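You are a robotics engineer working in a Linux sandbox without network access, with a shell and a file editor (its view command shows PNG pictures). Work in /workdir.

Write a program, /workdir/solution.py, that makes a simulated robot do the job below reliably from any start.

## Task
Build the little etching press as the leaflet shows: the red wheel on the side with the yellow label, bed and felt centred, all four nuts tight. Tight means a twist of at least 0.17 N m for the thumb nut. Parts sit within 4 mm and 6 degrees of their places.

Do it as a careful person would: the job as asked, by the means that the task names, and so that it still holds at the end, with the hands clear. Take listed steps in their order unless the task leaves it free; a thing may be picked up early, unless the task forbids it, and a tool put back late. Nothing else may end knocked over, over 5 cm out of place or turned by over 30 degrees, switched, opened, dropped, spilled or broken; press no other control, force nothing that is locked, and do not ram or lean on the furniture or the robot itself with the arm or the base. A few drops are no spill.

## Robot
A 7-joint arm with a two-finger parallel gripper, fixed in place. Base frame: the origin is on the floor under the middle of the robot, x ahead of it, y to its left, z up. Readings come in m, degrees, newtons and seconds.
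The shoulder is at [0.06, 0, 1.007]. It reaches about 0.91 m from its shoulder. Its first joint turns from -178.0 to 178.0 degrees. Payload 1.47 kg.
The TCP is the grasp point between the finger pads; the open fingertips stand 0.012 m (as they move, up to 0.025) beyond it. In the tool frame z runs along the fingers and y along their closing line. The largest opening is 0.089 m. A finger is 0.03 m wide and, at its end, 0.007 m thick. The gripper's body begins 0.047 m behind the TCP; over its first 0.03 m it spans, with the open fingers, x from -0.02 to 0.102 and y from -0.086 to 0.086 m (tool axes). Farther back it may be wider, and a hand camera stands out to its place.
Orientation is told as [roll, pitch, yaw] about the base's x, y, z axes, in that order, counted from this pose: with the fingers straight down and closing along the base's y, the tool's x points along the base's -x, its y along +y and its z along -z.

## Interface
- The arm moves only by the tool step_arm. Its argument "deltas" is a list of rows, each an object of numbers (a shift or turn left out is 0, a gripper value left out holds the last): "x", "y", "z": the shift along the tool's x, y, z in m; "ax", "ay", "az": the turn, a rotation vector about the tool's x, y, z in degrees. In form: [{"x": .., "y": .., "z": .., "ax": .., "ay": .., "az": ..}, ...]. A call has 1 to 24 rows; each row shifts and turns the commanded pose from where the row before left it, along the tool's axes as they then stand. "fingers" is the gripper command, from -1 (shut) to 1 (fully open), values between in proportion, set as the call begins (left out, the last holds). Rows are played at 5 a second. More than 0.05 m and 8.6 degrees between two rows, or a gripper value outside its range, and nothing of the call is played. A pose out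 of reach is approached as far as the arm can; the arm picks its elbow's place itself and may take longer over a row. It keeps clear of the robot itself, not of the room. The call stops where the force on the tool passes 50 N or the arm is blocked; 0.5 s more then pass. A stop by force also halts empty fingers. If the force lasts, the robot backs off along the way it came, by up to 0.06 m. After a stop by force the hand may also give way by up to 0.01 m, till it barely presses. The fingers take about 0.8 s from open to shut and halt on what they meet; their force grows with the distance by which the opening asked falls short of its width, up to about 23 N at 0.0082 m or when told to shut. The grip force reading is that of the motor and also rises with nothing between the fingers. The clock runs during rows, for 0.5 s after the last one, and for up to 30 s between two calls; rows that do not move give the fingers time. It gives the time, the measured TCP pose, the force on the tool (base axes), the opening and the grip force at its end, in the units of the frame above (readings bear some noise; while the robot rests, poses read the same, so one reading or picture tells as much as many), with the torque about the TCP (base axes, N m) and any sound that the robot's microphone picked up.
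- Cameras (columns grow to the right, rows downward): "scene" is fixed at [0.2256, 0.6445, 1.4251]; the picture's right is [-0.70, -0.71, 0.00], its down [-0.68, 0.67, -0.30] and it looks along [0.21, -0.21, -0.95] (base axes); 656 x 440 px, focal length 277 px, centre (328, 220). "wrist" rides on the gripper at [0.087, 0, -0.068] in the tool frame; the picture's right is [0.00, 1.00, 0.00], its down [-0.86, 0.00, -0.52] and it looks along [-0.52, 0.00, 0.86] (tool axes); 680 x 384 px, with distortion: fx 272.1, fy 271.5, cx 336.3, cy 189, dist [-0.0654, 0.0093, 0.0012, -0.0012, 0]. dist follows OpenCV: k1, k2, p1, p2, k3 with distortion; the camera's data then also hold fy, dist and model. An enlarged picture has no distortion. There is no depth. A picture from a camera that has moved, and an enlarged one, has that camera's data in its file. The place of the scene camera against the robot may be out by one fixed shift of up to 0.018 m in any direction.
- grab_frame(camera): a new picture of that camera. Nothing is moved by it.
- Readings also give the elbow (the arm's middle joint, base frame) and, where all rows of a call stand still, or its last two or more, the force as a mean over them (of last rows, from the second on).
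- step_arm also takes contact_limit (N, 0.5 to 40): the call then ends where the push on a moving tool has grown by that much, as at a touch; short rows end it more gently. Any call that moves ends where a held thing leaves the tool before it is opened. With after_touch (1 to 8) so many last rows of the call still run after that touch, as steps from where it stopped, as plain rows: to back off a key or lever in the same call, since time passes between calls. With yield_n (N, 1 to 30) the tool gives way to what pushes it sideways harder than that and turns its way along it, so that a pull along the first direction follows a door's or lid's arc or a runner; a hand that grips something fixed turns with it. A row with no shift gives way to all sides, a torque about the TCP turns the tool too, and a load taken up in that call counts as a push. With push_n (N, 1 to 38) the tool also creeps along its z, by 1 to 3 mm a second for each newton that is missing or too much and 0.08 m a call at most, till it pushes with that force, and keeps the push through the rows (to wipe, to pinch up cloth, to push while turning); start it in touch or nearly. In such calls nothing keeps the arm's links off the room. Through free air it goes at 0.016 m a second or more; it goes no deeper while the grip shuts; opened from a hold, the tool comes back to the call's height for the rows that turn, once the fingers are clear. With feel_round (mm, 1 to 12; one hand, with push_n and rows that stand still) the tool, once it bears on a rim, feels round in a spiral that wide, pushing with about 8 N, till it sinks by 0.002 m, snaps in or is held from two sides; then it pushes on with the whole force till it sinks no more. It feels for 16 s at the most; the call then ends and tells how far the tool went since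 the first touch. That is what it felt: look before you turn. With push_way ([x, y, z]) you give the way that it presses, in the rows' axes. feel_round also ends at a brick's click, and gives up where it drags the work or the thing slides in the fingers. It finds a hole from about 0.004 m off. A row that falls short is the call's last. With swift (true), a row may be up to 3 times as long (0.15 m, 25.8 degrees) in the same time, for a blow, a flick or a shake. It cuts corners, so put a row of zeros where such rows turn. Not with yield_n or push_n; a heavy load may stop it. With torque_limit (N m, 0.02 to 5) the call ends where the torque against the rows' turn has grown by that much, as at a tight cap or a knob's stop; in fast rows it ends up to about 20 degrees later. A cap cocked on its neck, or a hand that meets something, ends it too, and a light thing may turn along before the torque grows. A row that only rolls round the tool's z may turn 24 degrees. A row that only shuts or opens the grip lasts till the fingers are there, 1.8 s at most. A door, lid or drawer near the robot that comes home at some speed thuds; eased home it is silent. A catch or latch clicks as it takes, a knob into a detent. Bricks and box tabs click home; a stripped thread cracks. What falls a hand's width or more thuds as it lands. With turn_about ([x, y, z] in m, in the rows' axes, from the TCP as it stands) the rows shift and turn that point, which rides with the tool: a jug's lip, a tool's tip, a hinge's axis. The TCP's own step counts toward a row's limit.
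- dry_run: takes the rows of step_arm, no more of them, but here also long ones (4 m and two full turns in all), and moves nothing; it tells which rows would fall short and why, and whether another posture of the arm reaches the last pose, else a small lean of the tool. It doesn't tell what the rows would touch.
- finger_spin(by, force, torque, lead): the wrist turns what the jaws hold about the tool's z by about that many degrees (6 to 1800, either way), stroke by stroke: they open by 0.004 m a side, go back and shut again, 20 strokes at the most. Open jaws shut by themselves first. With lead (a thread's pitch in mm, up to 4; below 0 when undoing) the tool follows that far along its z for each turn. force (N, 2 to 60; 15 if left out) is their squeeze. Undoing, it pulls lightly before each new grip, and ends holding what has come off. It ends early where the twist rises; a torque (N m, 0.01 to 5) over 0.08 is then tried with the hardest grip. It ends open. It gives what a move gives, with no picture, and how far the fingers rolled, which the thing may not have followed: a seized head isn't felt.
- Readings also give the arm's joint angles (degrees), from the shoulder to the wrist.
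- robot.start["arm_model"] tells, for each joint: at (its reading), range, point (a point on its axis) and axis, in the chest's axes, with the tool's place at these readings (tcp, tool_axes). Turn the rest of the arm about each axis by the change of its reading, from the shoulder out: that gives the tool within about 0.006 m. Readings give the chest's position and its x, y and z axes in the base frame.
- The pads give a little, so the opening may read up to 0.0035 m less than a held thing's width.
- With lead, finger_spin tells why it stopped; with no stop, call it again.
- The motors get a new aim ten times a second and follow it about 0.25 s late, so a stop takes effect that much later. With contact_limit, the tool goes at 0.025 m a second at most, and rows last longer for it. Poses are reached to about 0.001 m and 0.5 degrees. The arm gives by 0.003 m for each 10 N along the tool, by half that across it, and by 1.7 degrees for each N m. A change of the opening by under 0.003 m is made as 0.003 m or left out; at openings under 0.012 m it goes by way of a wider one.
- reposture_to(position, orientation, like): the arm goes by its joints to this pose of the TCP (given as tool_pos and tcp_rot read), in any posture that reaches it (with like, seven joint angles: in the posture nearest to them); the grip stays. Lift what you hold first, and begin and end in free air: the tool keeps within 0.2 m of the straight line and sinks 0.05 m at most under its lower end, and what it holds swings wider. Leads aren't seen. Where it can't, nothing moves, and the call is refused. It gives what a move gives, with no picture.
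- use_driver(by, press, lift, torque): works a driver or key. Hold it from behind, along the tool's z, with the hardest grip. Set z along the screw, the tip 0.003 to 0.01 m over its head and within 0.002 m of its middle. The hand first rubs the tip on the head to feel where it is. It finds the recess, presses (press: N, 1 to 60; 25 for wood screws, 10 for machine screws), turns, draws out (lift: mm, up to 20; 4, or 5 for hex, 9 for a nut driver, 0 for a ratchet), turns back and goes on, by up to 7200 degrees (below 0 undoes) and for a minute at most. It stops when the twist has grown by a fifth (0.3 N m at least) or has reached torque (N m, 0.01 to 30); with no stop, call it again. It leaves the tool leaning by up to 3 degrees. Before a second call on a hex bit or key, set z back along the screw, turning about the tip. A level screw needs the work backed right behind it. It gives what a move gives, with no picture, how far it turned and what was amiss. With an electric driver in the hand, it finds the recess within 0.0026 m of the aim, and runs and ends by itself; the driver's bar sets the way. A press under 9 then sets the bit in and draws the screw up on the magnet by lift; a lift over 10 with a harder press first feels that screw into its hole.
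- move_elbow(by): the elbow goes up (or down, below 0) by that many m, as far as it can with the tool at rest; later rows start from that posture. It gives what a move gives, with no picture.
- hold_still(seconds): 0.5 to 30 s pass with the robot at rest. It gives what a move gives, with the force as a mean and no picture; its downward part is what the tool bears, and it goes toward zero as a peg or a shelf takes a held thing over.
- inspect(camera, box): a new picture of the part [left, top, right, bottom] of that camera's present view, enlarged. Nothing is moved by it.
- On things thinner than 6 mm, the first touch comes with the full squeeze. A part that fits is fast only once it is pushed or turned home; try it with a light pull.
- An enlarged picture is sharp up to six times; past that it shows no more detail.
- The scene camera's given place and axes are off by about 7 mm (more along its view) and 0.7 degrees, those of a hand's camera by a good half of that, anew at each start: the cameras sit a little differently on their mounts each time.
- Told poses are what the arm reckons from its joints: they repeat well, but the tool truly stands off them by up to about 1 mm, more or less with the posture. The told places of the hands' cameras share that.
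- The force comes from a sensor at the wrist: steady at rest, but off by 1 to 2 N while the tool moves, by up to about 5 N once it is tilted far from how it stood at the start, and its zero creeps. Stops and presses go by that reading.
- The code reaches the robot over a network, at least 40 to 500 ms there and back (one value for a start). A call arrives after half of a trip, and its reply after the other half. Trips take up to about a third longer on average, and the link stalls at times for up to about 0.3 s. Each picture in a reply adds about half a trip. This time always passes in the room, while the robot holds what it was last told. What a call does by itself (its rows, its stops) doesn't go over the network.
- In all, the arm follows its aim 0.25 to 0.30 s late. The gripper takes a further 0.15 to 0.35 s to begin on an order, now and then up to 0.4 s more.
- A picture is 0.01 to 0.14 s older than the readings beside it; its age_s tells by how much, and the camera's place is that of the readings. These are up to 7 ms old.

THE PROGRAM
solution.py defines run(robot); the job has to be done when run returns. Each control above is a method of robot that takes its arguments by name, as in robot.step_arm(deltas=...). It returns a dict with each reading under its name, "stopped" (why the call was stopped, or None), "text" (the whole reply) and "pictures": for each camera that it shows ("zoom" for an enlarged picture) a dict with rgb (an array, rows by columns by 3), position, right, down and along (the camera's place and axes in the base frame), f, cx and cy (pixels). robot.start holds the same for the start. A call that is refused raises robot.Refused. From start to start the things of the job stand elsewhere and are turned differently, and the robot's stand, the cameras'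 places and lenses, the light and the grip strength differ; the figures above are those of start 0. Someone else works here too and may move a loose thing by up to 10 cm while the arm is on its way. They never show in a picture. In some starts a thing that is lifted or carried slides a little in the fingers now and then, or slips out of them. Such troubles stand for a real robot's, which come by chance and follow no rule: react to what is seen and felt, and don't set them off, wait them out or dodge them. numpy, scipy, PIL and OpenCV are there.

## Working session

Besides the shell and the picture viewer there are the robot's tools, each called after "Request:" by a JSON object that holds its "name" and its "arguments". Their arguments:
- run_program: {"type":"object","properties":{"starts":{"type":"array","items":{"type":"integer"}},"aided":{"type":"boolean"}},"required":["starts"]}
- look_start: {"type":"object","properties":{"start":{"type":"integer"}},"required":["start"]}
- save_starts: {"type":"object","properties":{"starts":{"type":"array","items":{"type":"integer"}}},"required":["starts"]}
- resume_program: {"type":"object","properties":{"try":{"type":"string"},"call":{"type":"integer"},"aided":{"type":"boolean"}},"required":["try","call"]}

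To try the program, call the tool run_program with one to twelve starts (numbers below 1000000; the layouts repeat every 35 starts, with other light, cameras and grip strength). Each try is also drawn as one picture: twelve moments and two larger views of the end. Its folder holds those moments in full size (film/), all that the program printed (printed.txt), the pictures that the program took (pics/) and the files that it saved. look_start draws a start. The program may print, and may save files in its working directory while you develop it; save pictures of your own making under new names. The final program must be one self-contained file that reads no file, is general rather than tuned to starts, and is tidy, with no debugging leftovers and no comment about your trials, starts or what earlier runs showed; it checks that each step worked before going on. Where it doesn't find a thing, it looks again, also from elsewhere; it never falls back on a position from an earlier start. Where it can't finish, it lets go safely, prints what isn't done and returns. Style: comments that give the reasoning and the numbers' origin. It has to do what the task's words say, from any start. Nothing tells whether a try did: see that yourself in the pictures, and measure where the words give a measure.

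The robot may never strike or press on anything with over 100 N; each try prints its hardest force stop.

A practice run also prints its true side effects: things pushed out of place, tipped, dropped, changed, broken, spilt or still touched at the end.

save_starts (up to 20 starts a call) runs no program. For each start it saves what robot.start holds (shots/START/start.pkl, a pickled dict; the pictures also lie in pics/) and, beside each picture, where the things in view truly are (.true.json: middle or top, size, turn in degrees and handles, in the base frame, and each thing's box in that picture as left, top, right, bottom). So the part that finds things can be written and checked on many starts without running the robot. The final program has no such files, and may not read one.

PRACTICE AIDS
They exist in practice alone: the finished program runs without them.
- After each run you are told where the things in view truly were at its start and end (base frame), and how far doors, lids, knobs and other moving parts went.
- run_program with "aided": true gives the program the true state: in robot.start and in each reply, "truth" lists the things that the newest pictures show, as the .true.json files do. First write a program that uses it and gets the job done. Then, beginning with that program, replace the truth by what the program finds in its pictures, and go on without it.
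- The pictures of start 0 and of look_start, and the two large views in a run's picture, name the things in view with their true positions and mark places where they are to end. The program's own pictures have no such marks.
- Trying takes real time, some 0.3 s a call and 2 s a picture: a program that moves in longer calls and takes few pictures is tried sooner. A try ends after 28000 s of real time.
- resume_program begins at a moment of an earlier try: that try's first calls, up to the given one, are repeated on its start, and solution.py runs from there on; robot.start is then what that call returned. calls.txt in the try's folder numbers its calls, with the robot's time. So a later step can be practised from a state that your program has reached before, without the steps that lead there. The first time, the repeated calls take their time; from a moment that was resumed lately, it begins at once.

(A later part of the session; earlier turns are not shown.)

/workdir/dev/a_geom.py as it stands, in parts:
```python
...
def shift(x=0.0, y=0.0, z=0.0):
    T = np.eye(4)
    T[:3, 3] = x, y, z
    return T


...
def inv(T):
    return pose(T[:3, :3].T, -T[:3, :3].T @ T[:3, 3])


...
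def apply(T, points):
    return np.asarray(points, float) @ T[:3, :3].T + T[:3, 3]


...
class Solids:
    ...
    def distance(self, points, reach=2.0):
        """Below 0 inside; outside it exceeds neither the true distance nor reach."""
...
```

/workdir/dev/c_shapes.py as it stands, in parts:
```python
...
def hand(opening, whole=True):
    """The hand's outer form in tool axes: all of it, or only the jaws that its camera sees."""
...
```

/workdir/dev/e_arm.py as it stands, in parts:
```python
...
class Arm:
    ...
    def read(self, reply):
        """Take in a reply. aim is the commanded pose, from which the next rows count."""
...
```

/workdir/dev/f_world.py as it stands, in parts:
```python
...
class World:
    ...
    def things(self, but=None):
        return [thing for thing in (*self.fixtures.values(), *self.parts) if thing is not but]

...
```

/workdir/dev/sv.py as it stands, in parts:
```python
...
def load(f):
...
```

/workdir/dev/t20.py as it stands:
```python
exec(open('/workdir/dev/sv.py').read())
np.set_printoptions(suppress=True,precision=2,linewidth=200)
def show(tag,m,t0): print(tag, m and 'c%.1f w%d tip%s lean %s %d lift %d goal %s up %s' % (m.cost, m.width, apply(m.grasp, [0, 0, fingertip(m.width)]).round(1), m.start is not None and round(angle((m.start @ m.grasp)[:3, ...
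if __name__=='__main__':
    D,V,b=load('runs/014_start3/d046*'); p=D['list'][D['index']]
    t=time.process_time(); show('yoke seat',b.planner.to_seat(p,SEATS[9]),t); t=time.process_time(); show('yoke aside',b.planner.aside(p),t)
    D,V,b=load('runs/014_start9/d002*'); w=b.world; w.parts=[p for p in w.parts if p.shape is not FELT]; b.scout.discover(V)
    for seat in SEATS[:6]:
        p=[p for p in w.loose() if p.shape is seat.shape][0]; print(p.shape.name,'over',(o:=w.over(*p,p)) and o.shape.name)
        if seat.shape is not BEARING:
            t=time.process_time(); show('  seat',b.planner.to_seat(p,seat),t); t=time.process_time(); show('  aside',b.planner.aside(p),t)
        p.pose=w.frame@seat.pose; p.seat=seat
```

```bash
cd /workdir; grep -n -A22 "seat 13 thumb nut 1 " runs/016_start8/log.txt | sed 's/stopped in row \([0-9]*\).*F \[/STOP\1 F [/' | cut -c1-215; grep -n -i "50 N\|passed\|limit" runs/016_start8/log.txt | grep -v "changed by" | cut -c1-220 | head; grep "survey" runs/016_start8/log.txt | grep "board\|frame\|nut"
```

```text
199:  2346 == seat 13 thumb nut 1 cpu 211
200-  2359   examine thumb nut 0.70 moved [ 0.   0.2 -0.4] F[-45.5 146.   11.6] up[ 0.25 -0.97  0.  ] yaw -20.4 err [-0.2 -0.3  0.3] true tilt 90 yaw -132.0 frame [0. 0. 0.] 0.00 pic 55
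201-  2359   plan thumb nut 24 None
202-  2359   clear away thumb nut
203-  2359   plan thumb nut 60 c8.3 w25 tip[-2.2  0.   3. ] lean 33 38 lift 4
204-  2376      play 4 STOP8 F [-0.1  2.   0.1] M [-0.21  0.03 -0.05] F[-50.4 112.5  58.8] up[ 0.09  0.53 -0.84] yaw 113.4
205-  2376 MISHAP in grip : the fingers met something beside the thumb nut
206-  2397     missing [] pic 57
207-  2397 == seat 13 thumb nut 2 cpu 219
208-  2413   examine thumb nut 0.73 moved [ 0.1  0.2 -0. ] F[-46.7 145.9  11.6] up[ 0.26 -0.97  0.  ] yaw -19.1 err [-0.1 -0.1  0.2] true tilt 90 yaw -132.0 frame [0. 0. 0.] 0.00 pic 58
209-  2413 MISHAP in advance : what was taken for the thumb nut may be something else
210-  2443     missing ['thumb nut'] pic 60
211-  2443 == seat 13 thumb nut 3 cpu 236
212-  2443 MISHAP in advance : a thumb nut is missing
213-  2485     update thumb nut 0.50 [336. 305. 752.] up [-0.73  0.68  0.  ]
214-  2485     missing [] pic 62
215-  2485 == seat 13 thumb nut 4 cpu 243
216-  2509   examine thumb nut 0.71 moved [0.5 0.3 0. ] F[-46.9 146.   11.6] up[ 0.25 -0.97  0.  ] yaw -19.5 err [-0.2 -0.3  0.1] true tilt 90 yaw -132.0 frame [0. 0. 0.] 0.00 pic 63
217-  2509   plan thumb nut 24 None
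218-  2509   clear away thumb nut
219-  2509   plan thumb nut 60 c9.5 w25 tip[ 4.   0.  11.4] lean 23 45 lift 4
220-  2526      play 4 STOP8 F [-0.1  1.4 -0.6] M [-0.17 -0.03 -0.06] F[-39.5 115.6  53.7] up[-0.1   0.36 -0.93] yaw 105.1
221-  2526 MISHAP in grip : the fingers met something beside the thumb nut
191:  2262    spin 1800 the force on the tool passed its limit at 50 N (the readings are from after the stop); the commanded pose is now the measured one F[ 24.7 -37.5 127.3] up[ 0.05 -0.02 -1.  ] yaw 34.6 [148.   13.6 -
    70     survey frame 0.59 [226. 400. 797.] up [-0. -0.  1.]
    70     survey roller board 0.36 [ 91. 559. 757.] up [-0. -0.  1.]
    70     survey fittings board 0.49 [428. 219. 750.] up [-0. -0.  1.]
    70     survey thumb nut 0.59 [327. 230. 755.] up [0. 0. 1.]
    70     survey thumb nut 0.56 [384. 202. 755.] up [0. 0. 1.]
    70     survey thumb nut 0.56 [336. 305. 752.] up [-0.74  0.68  0.  ]
    70     survey thumb nut 0.44 [549. 109. 749.] up [ 0. -0.  1.]
```

```bash
cd /workdir && sed -n '/seat 10 thumb nut 1 /,197p' runs/016_start8/log.txt | sed 's/stopped in row \([0-9]*\).*F \[/STOP\1 F [/; s/(the readings.*measured one//; s/the twist at the wrist//' | grep -v "missing \[\]\|in hand\|lowered" | cut -c1-190 | tail -42; python3 -c "
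import cv2,numpy as np,glob
a=cv2.imread('runs/016_start8/o055_ex_thumbnut.jpg'); b=cv2.imread('runs/016_start8/o056_mishap.jpg'); c=cv2.imread('runs/016_start8/o057_update.jpg')[760:1520]
cv2.imwrite('m.png',np.vstack([b,cv2.resize(c,(1360,517))]))"
```

```text
  1440   plan thumb nut 60 c6.4 w25 tip[-2.2  0.   3. ] lean 33 38 lift 4
  1455      play 4 STOP8 F [ 0.1  1.8 -0.5] M [-0.2  -0.02 -0.05] F[-51.5 113.   58.8] up[ 0.09  0.54 -0.84] yaw 113.5
  1455 MISHAP in grip : the fingers met something beside the thumb nut
  1479 == seat 11 thumb nut 2 cpu 193
  1494   examine thumb nut 0.59 moved [0.9 0.6 0.1] F[-30.4 251.4   7.2] up[-0.  0.  1.] yaw 168.9 err [-0.4  0.4  0.3] true tilt 0 yaw -141.0 frame [0. 0. 0.] 0.00 pic 44
  1494   plan thumb nut 24 c1.9 w25 tip[0. 0. 5.] lean 0 0 lift 0
  1511   grip 24.9 off [-0.56 -0.28 -0.08] F [-0.4 -0.9  0.1] j [ 34.9   5.5  -2.9 147.2   1.3  27.4  -0.1]
  1526      play 1.5 STOP7 F [-0.9 -0.9  0.3] M [ 0.14 -0.13  0.  ] F[-27.1 -37.2 106.6] up[-0.  0.  1.] yaw -0.1
  1554    spin 360  F[-27.3 -37.  136.1] up[-0.   -0.01 -1.  ] yaw 179.5 [ 46.    8.2  23.5 123.7  -3.9  48.3  40.6] ['fingers rolled: 360.0']
  1619    spin 1800  F[-26.9 -36.2 135.1] up[-0.01 -0.01 -1.  ] yaw 68.9 [ 49.2   7.8  20.4 124.2  -3.8  47.8 151.2] ['fingers rolled: 1010.0']
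  1691    spin 1800  rose to the torque asked for F[-27.2 -37.7 133. ] up[-0.01 -0.01 -1.  ] yaw 95.7 [ 46.7   8.6  23.1 123.8  -4.4  47.9 124.9] ['fingers rolled: 873.0']
  1699 == seat 11 thumb nut 3 cpu 195
  1711   examine thumb nut 0.78 moved [-0.3  0.3 -0.3] F[-26.7 -37.2 100.7] up[-0.  0.  1.] yaw 1.0 err [-0.7 -0.  -0.2] true tilt 0 yaw -153.0 frame [-0.23 -0.19  0.  ] 0.04 pic 46
  1711 == seat 12 thumb nut 1 cpu 197
  1725   examine thumb nut 0.68 moved [-0.  -0.3  0.5] F[-45.7 146.   12. ] up[ 0.26 -0.96  0.  ] yaw -23.2 err [-0.3 -0.5  0.6] true tilt 90 yaw -132.0 frame [0. 0. 0.] 0.00 pic 47
  1725   plan thumb nut 24 None
  1725   clear away thumb nut
  1725   plan thumb nut 60 c7.4 w25 tip[ 4.9  0.  13.7] lean 23 45 lift 2
  1741      play 4 STOP10 F [ 0.2  1.1 -0.3] M [-0.13  0.01 -0.04] F[-37.6 113.2  52.5] up[-0.1   0.36 -0.93] yaw 105.6
  1741 MISHAP in grip : the fingers met something beside the thumb nut
  1767 == seat 12 thumb nut 2 cpu 203
  1784   examine thumb nut 0.73 moved [ 0.7  0.1 -1.3] F[-122.2  417.1   -0.8] up[-0.  0.  1.] yaw 120.0 err [ 0.3 -0.4  0.4] true tilt 0 yaw -144.0 frame [0. 0. 0.] 0.00 pic 50
  1784   plan thumb nut 24 c1.7 w25 tip[0. 0. 5.] lean 0 0 lift 0
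  1803   grip 24.9 off [-0.38  0.08  0.07] F [-0.2 -0.7  0. ] j [ 35.6  25.9 -23.2 120.9  17.   36.3  46.4]
  1821      play 1.5 STOP7 F [ 0.  -0.3 -0.2] M [ 0.17 -0.01  0.05] F[ 27.1 -36.9 106.7] up[-0. -0.  1.] yaw 0.3
  1849    spin 360  F[ 27.7 -37.  135.7] up[-0.    0.01 -1.  ] yaw -180.0 [ 53.5   0.6  20.2 132.3  -0.9  47.1  42.7] ['fingers rolled: 360.0']
  1914    spin 1800  F[ 26.5 -37.1 132.1] up[ 0.01 -0.01 -1.  ] yaw 69.7 [ 42.4   1.1  30.8 132.5   0.1  46.4 151.8] ['fingers rolled: 1010.0']
  1990    spin 1800  F[ 26.9 -37.  129.5] up[ 0.01 -0.01 -1.  ] yaw 107.9 [ 39.7   1.4  33.6 132.9   0.   45.8 113.6] ['fingers rolled: 922.0']
  2072    spin 1800  F[ 26.8 -37.  130.8] up[ 0.01 -0.01 -1.  ] yaw 133.3 [ 38.5   1.4  34.8 132.6  -0.4  46.3  88.6] ['fingers rolled: 936.0']
  2148    spin 1800  F[ 27.2 -36.9 130.1] up[-0.   -0.01 -1.  ] yaw 73.6 [ 39.3   1.1  34.1 133.2  -0.6  45.4 148.5] ['fingers rolled: 960.0']
  2157 == seat 12 thumb nut 3 cpu 205
  2170   examine thumb nut 0.77 moved [-0.3 -0.2 -3.2] F[ 27.  -37.2 100.8] up[-0.  0.  1.] yaw -50.7 err [-0.4  0.4 -0.1] true tilt 0 yaw -91.0 frame [0.12 0.03 0.  ] 0.31 pic 52
  2170   plan thumb nut 24 c1.6 w25 tip[0.  0.  3.5] lean 0 0 lift 0
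  2186   grip 24.9 off [0.04 0.18 0.13] F [ 0.8 -2.2 -0.1] j [ 50.2   1.5  23.3 132.6  -0.5  46.2  44.1]
  2228    spin 360  F[ 25.5 -38.3 128.4] up[ 0.  0. -1.] yaw -121.8 [ 42.5   2.2  31.1 132.   -1.6  46.4 -15.5] ['fingers rolled: 360.0']
  2262    spin 1800 the force on the tool passed its limit at 50 N  F[ 24.7 -37.5 127.3] up[ 0.05 -0.02 -1.  ] yaw 34.6 [148.   13.6 -77.6 129.9  20.7  50.9 170.3] ['fingers rolled: 133.0']
  2267 == seat 12 thumb nut 4 cpu 208
  2279   examine thumb nut 0.71 moved [-0.1  0.2 -2.9] F[ 26.8 -37.2 101.1] up[-0.  0.  1.] yaw -95.2 err [-0.5  0.5  0.1] true tilt 0 yaw -93.0 frame [ 0.03 -0.16 -0.  ] 0.28 pic 53
  2279   plan thumb nut 24 c1.6 w25 tip[0.  0.  3.5] lean 0 0 lift 0
  2296   grip 24.3 off [0.37 0.28 0.01] F [-0.7  0.1 -0.7] j [105.4   1.5 -32.  132.7   0.9  45.9  33.2]
  2326    spin 360  rose to the torque asked for F[ 26.5 -38.  129.4] up[ 0.01  0.   -1.  ] yaw 96.7 [ 83.2   1.6  -9.7 132.3   0.5  46.4 124.2] ['fingers rolled: 266.0']
  2334 == seat 12 thumb nut 5 cpu 210
```

View /workdir/m.png

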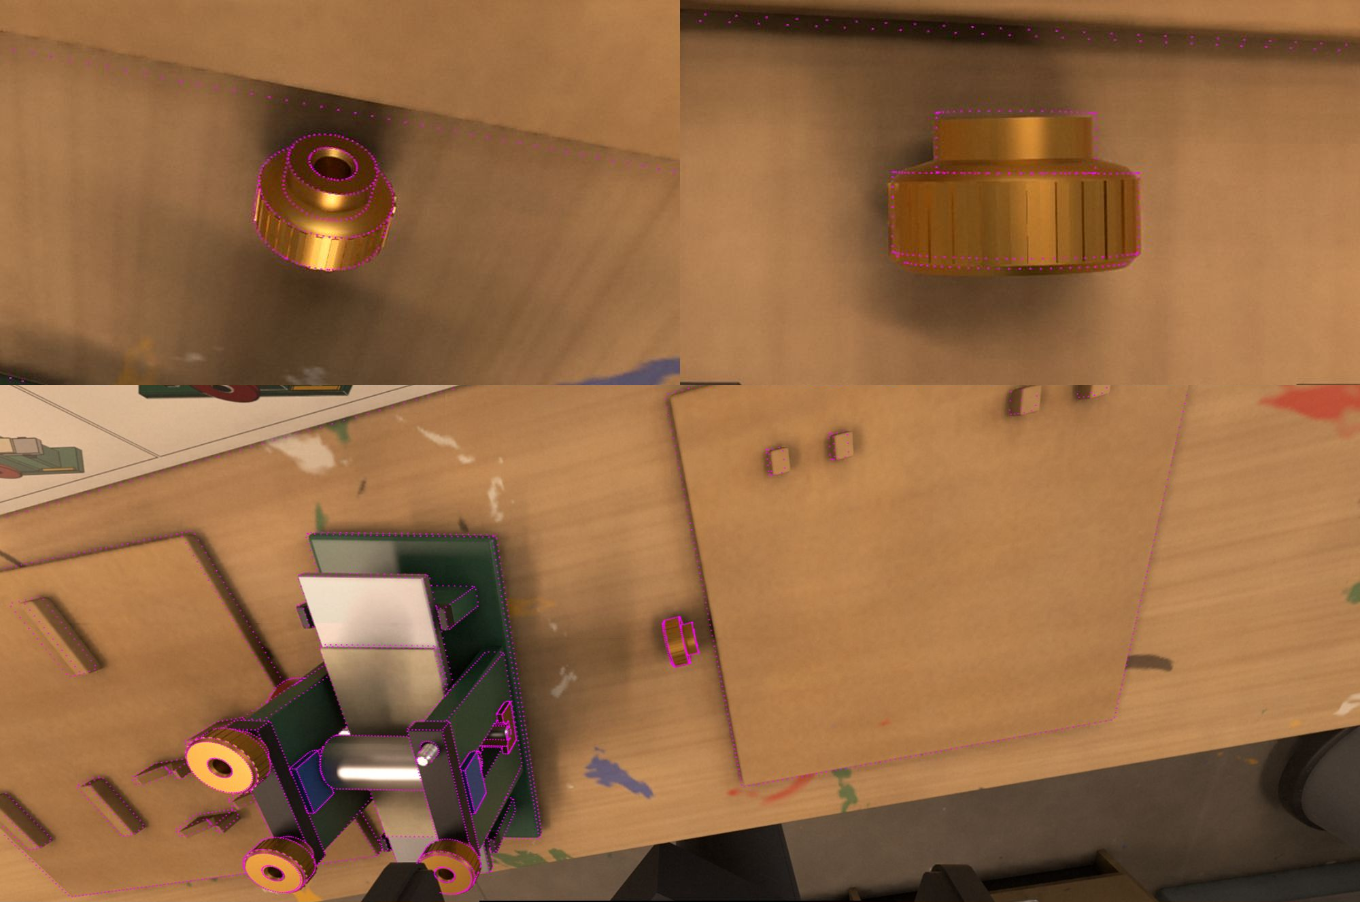

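```bash
cd /workdir && cat > dev/t22.py <<'E'
exec(open('/workdir/dev/t20.py').read().split("if __name__")[0])
for f,p in (('d056*',(-50.4,112.5,58.8)),('d064*',(-39.5,115.6,53.7))):
    D,V,b=load('runs/016_start8/'+f); w=b.world; T0=V[-1].tool; hit=apply(inv(T0)@w.frame,p); print('hit at',hit)
    for z in (0,10,20,hit[2],40,55):
        T=T0@shift(z=z); best=[]
        for t in w.things():
            pts=apply(inv(T)@t.pose,t.shape.cloud); d=hand(32).distance(pts,30); k=d.argmin(); best.append((d[k],t.shape.name,pts[k]))
        best.sort(key=lambda r:r[0]); print('  z %.0f'%z,[(round(float(d),1),n,q.round()) for d,n,q in best[:2]])
E
python3 dev/t22.py; grep -c . runs/016_start8/calls.txt; grep "^ *2[12][0-9][0-9]" runs/016_start8/log.txt | grep -c . ; grep -h "spin 1800" runs/016_start*/log.txt | sed 's/.*up\[[^]]*\]//' | awk '{print}' | cut -c1-90 | head -40
```

```text
hit at [-0.31 -1.01 25.87]
  z 0 [(20.8, 'yoke bar', array([-41.,   7., -45.])), (23.6, 'frame', array([-44.,  16., -52.]))]
  z 10 [(20.8, 'yoke bar', array([-41.,   7., -55.])), (23.6, 'frame', array([-44.,  16., -62.]))]
  z 20 [(20.8, 'yoke bar', array([-41.,   7., -65.])), (21.2, 'thumb nut', array([-3., -1., 46.]))]
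  z 26 [(15.5, 'thumb nut', array([-4., -3., 40.])), (18.2, 'frame', array([-44.,  15., -80.]))]
  z 40 [(6.2, 'thumb nut', array([ -5., -10.,  30.])), (10.3, 'frame', array([-44.,  15., -94.]))]
  z 55 [(2.0, 'frame', array([ -44.,   15., -109.])), (2.8, 'thumb nut', array([-10., -13.,  23.]))]
hit at [-0.49 -0.56 29.71]
  z 0 [(27.6, 'yoke bar', array([-48., -16., -41.])), (30.0, 'frame', array([-114.,  107.,   37.]))]
  z 10 [(27.6, 'yoke bar', array([-48., -16., -51.])), (28.8, 'thumb nut', array([ 4.,  1., 54.]))]
  z 20 [(18.8, 'thumb nut', array([ 4.,  1., 44.])), (26.2, 'thumb nut', array([-53.,  43., -79.]))]
  z 30 [(11.2, 'thumb nut', array([ 3., -7., 36.])), (20.9, 'thumb nut', array([-53.,  43., -88.]))]
  z 40 [(5.6, 'thumb nut', array([ 2., 11., 29.])), (15.1, 'thumb nut', array([-53.,  43., -99.]))]
  z 55 [(3.3, 'thumb nut', array([ 6., 13., 23.])), (8.1, 'fittings board', array([19., 27., 31.]))]
864
11
 yaw -86.3 [ 62.5  29.2 -13.2  93.6   6.6  58.2 175.3] ['fingers rolled: 990.0']
 yaw 24.9 [45.2 28.8  7.4 94.1 -4.1 57.4 70.6] ['fingers rolled: 835.0']
 yaw -60.7 [ 53.3  16.6   4.6 111.7  -1.   52.4 160.7] ['fingers rolled: 960.0']
 yaw 36.5 [ 42.2  17.6  16.8 111.6  -6.5  52.3  67.5] ['fingers rolled: 849.0']
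 yaw -60.5 [ 48.   15.5   4.2 113.5  -1.8  51.3 155.4] ['fingers rolled: 960.0']
 yaw 34.2 [ 36.7  15.6  16.1 114.6  -5.5  50.   63. ] ['fingers rolled: 849.0']
 yaw -60.5 [ 61.2  29.9  -6.1  92.1   4.6  58.5 155.6] ['fingers rolled: 960.0']
 yaw 25.3 [50.3 29.9  8.  92.6 -5.4 57.8 76.4] ['fingers rolled: 849.0']
 yaw 49.3 [ 49.9   6.2  20.5 126.1  -3.7  47.7 154.8] ['fingers rolled: 1030.0']
 yaw -142.5 [ 35.4   7.7  34.9 125.7  -5.1  47.8 -12.7] ['fingers rolled: 771.0']
 yaw 48.5 [ 67.6  20.2   8.4 106.6  -4.1  53.7 160.6] ['fingers rolled: 1030.0']
 yaw -140.7 [ 45.1  22.8  33.4 107.7 -15.6  53.1  -2.5] ['fingers rolled: 772.0']
 yaw 59.5 [ 60.   11.7  18.9 119.3  -6.   49.2 154.2] ['fingers rolled: 1020.0']
 yaw -143.5 [ 42.4  15.   37.1 117.8 -10.8  51.2   0.3] ['fingers rolled: 797.0']
 yaw 49.3 [ 56.9  14.7  11.7 114.8  -4.1  50.  152.5] ['fingers rolled: 1030.0']
 yaw -155.1 [ 38.9  17.8  31.1 113.3 -11.7  52.5   2.2] ['fingers rolled: 797.0']
 yaw -115.0 [ 37.9   4.2  25.1 128.7  -3.3  46.8 156.8] ['fingers rolled: 1000.0']
 yaw 12.1 [ 32.5   5.6  30.1 127.5  -2.8  48.2  28.9] ['fingers rolled: 825.0']
 yaw -150.2 [  5.9 -19.   52.9 145.4  19.6  47.7 170.6] ['fingers rolled: 1050.0']
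 yaw 39.1 [ 32.8 -11.9  25.9 145.3   7.2  46.1  -9.3] ['fingers rolled: 748.0']
 yaw -120.0 [ 22.2  -3.7  32.4 137.2   2.   45.8 149.7] ['fingers rolled: 1020.0']
 yaw 24.6 [ 26.9  -2.8  27.3 136.7   2.2  46.1   4.6] ['fingers rolled: 799.0']
 yaw -110.4 [ 29.7  -3.7  37.6 137.    2.3  45.5 152.6] ['fingers rolled: 1010.0']
 yaw -14.8 [ 32.1  -3.2  34.8 137.1   2.8  45.2  56.2] ['fingers rolled: 855.0']
 yaw -20.7 [ 31.9  -3.4  35.1 136.6   3.2  46.2  61.9] ['fingers rolled: 2.0']
 yaw -55.2 [ 59.2  20.7  -4.4 106.    1.   52.9 160.5] ['fingers rolled: 960.0']
 yaw 43.5 [ 43.5  21.6  12.8 105.8  -5.7  53.1  66.1] ['fingers rolled: 848.0']
 yaw -41.2 [ 51.3  11.8  12.8 118.6  -4.5  49.5 158.8] ['fingers rolled: 940.0']
 yaw 21.8 [ 44.5  12.7  19.6 118.1  -5.5  50.   96.2] ['fingers rolled: 848.0']
 yaw -40.3 [ 42.7   8.7  15.2 122.9  -3.4  48.4 150.7] ['fingers rolled: 940.0']
 yaw 20.1 [ 37.2   9.   20.6 123.   -3.9  48.3  90.6] ['fingers rolled: 848.0']
 yaw -51.4 [ 61.7  23.5  -1.5 101.6   0.3  54.3 162.3] ['fingers rolled: 950.0']
 yaw 25.2 [ 50.5  24.   10.8 101.4  -4.2  54.6  88.2] ['fingers rolled: 848.0']
 yaw -86.5 [ 96.5  28.9 -46.5 104.3  25.4  57.7 175.3] ['fingers rolled: 990.0']
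 yaw 28.7 [ 71.1  21.9 -16.1 105.6   7.3  53.4  72.5] ['fingers rolled: 824.0']
 yaw -40.4 [ 55.2  12.1  10.2 118.2  -2.9  49.7 157. ] ['fingers rolled: 940.0']
 yaw 32.4 [ 45.8  13.6  20.1 116.9  -5.8  51.4  86.3] ['fingers rolled: 849.0']
 yaw -40.5 [ 44.1   9.2  15.5 122.1  -3.6  49.4 151.7] ['fingers rolled: 940.0']
 yaw 32.0 [ 37.8   9.3  21.8 122.8  -4.6  48.3  79.9] ['fingers rolled: 849.0']
 yaw -50.1 [ 62.9  24.6  -1.3  99.8   0.9  56.1 160.8] ['fingers rolled: 950.0']
```

```bash
cd /workdir && cat > dev/t22.py <<'E'
exec(open('/workdir/dev/t20.py').read().split("if __name__")[0])
for f,p in (('d056*',(-50.4,112.5,58.8)),('d064*',(-39.5,115.6,53.7))):
    D,V,b=load('runs/016_start8/'+f); w=b.world; T=V[-1].tool.copy(); T[:3,3]=apply(w.frame,p)
    pts=np.vstack([apply(inv(T)@t.pose,t.shape.cloud) for t in w.things()]); r=np.hypot(*pts.T[:2])
    for lo,hi in ((-77,-70),(-82,-77),(-90,-82),(-100,-90),(-120,-100),(-150,-120)):
        k=np.flatnonzero((pts[:,2]>lo)&(pts[:,2]<=hi))
        if len(k): j=k[r[k].argmin()]; print(lo,hi,pts[j].round(),r[j].round())
    print()
E
python3 dev/t22.py; ls runs/016_start8/film | head -20; python3 -c "
import cv2;print(cv2.imread('runs/016_start8/film.png').shape)"
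```

```text
-77 -70 [-41.   7. -70.] 41.0
-82 -77 [-44.  15. -79.] 46.0
-90 -82 [-58.  57. -82.] 81.0
-100 -90 [-109.  -15.  -98.] 110.0
-120 -100 [ -91.   -1. -119.] 91.0
-150 -120 [ -92.   -1. -120.] 92.0

-77 -70 [-48. -12. -71.] 49.0
-82 -77 [-50.  -8. -79.] 51.0
-90 -82 [-54.  36. -88.] 65.0
-100 -90 [-56.  34. -90.] 66.0
-120 -100 [-105.  -24. -109.] 108.0
-150 -120 [-128.   17. -120.] 129.0

00_0s.png
01_63s.png
02_151s.png
03_245s.png
04_387s.png
05_536s.png
06_828s.png
07_1086s.png
08_1377s.png
09_1782s.png
10_2182s.png
11_2723s.png
(1000, 1280, 3)
```

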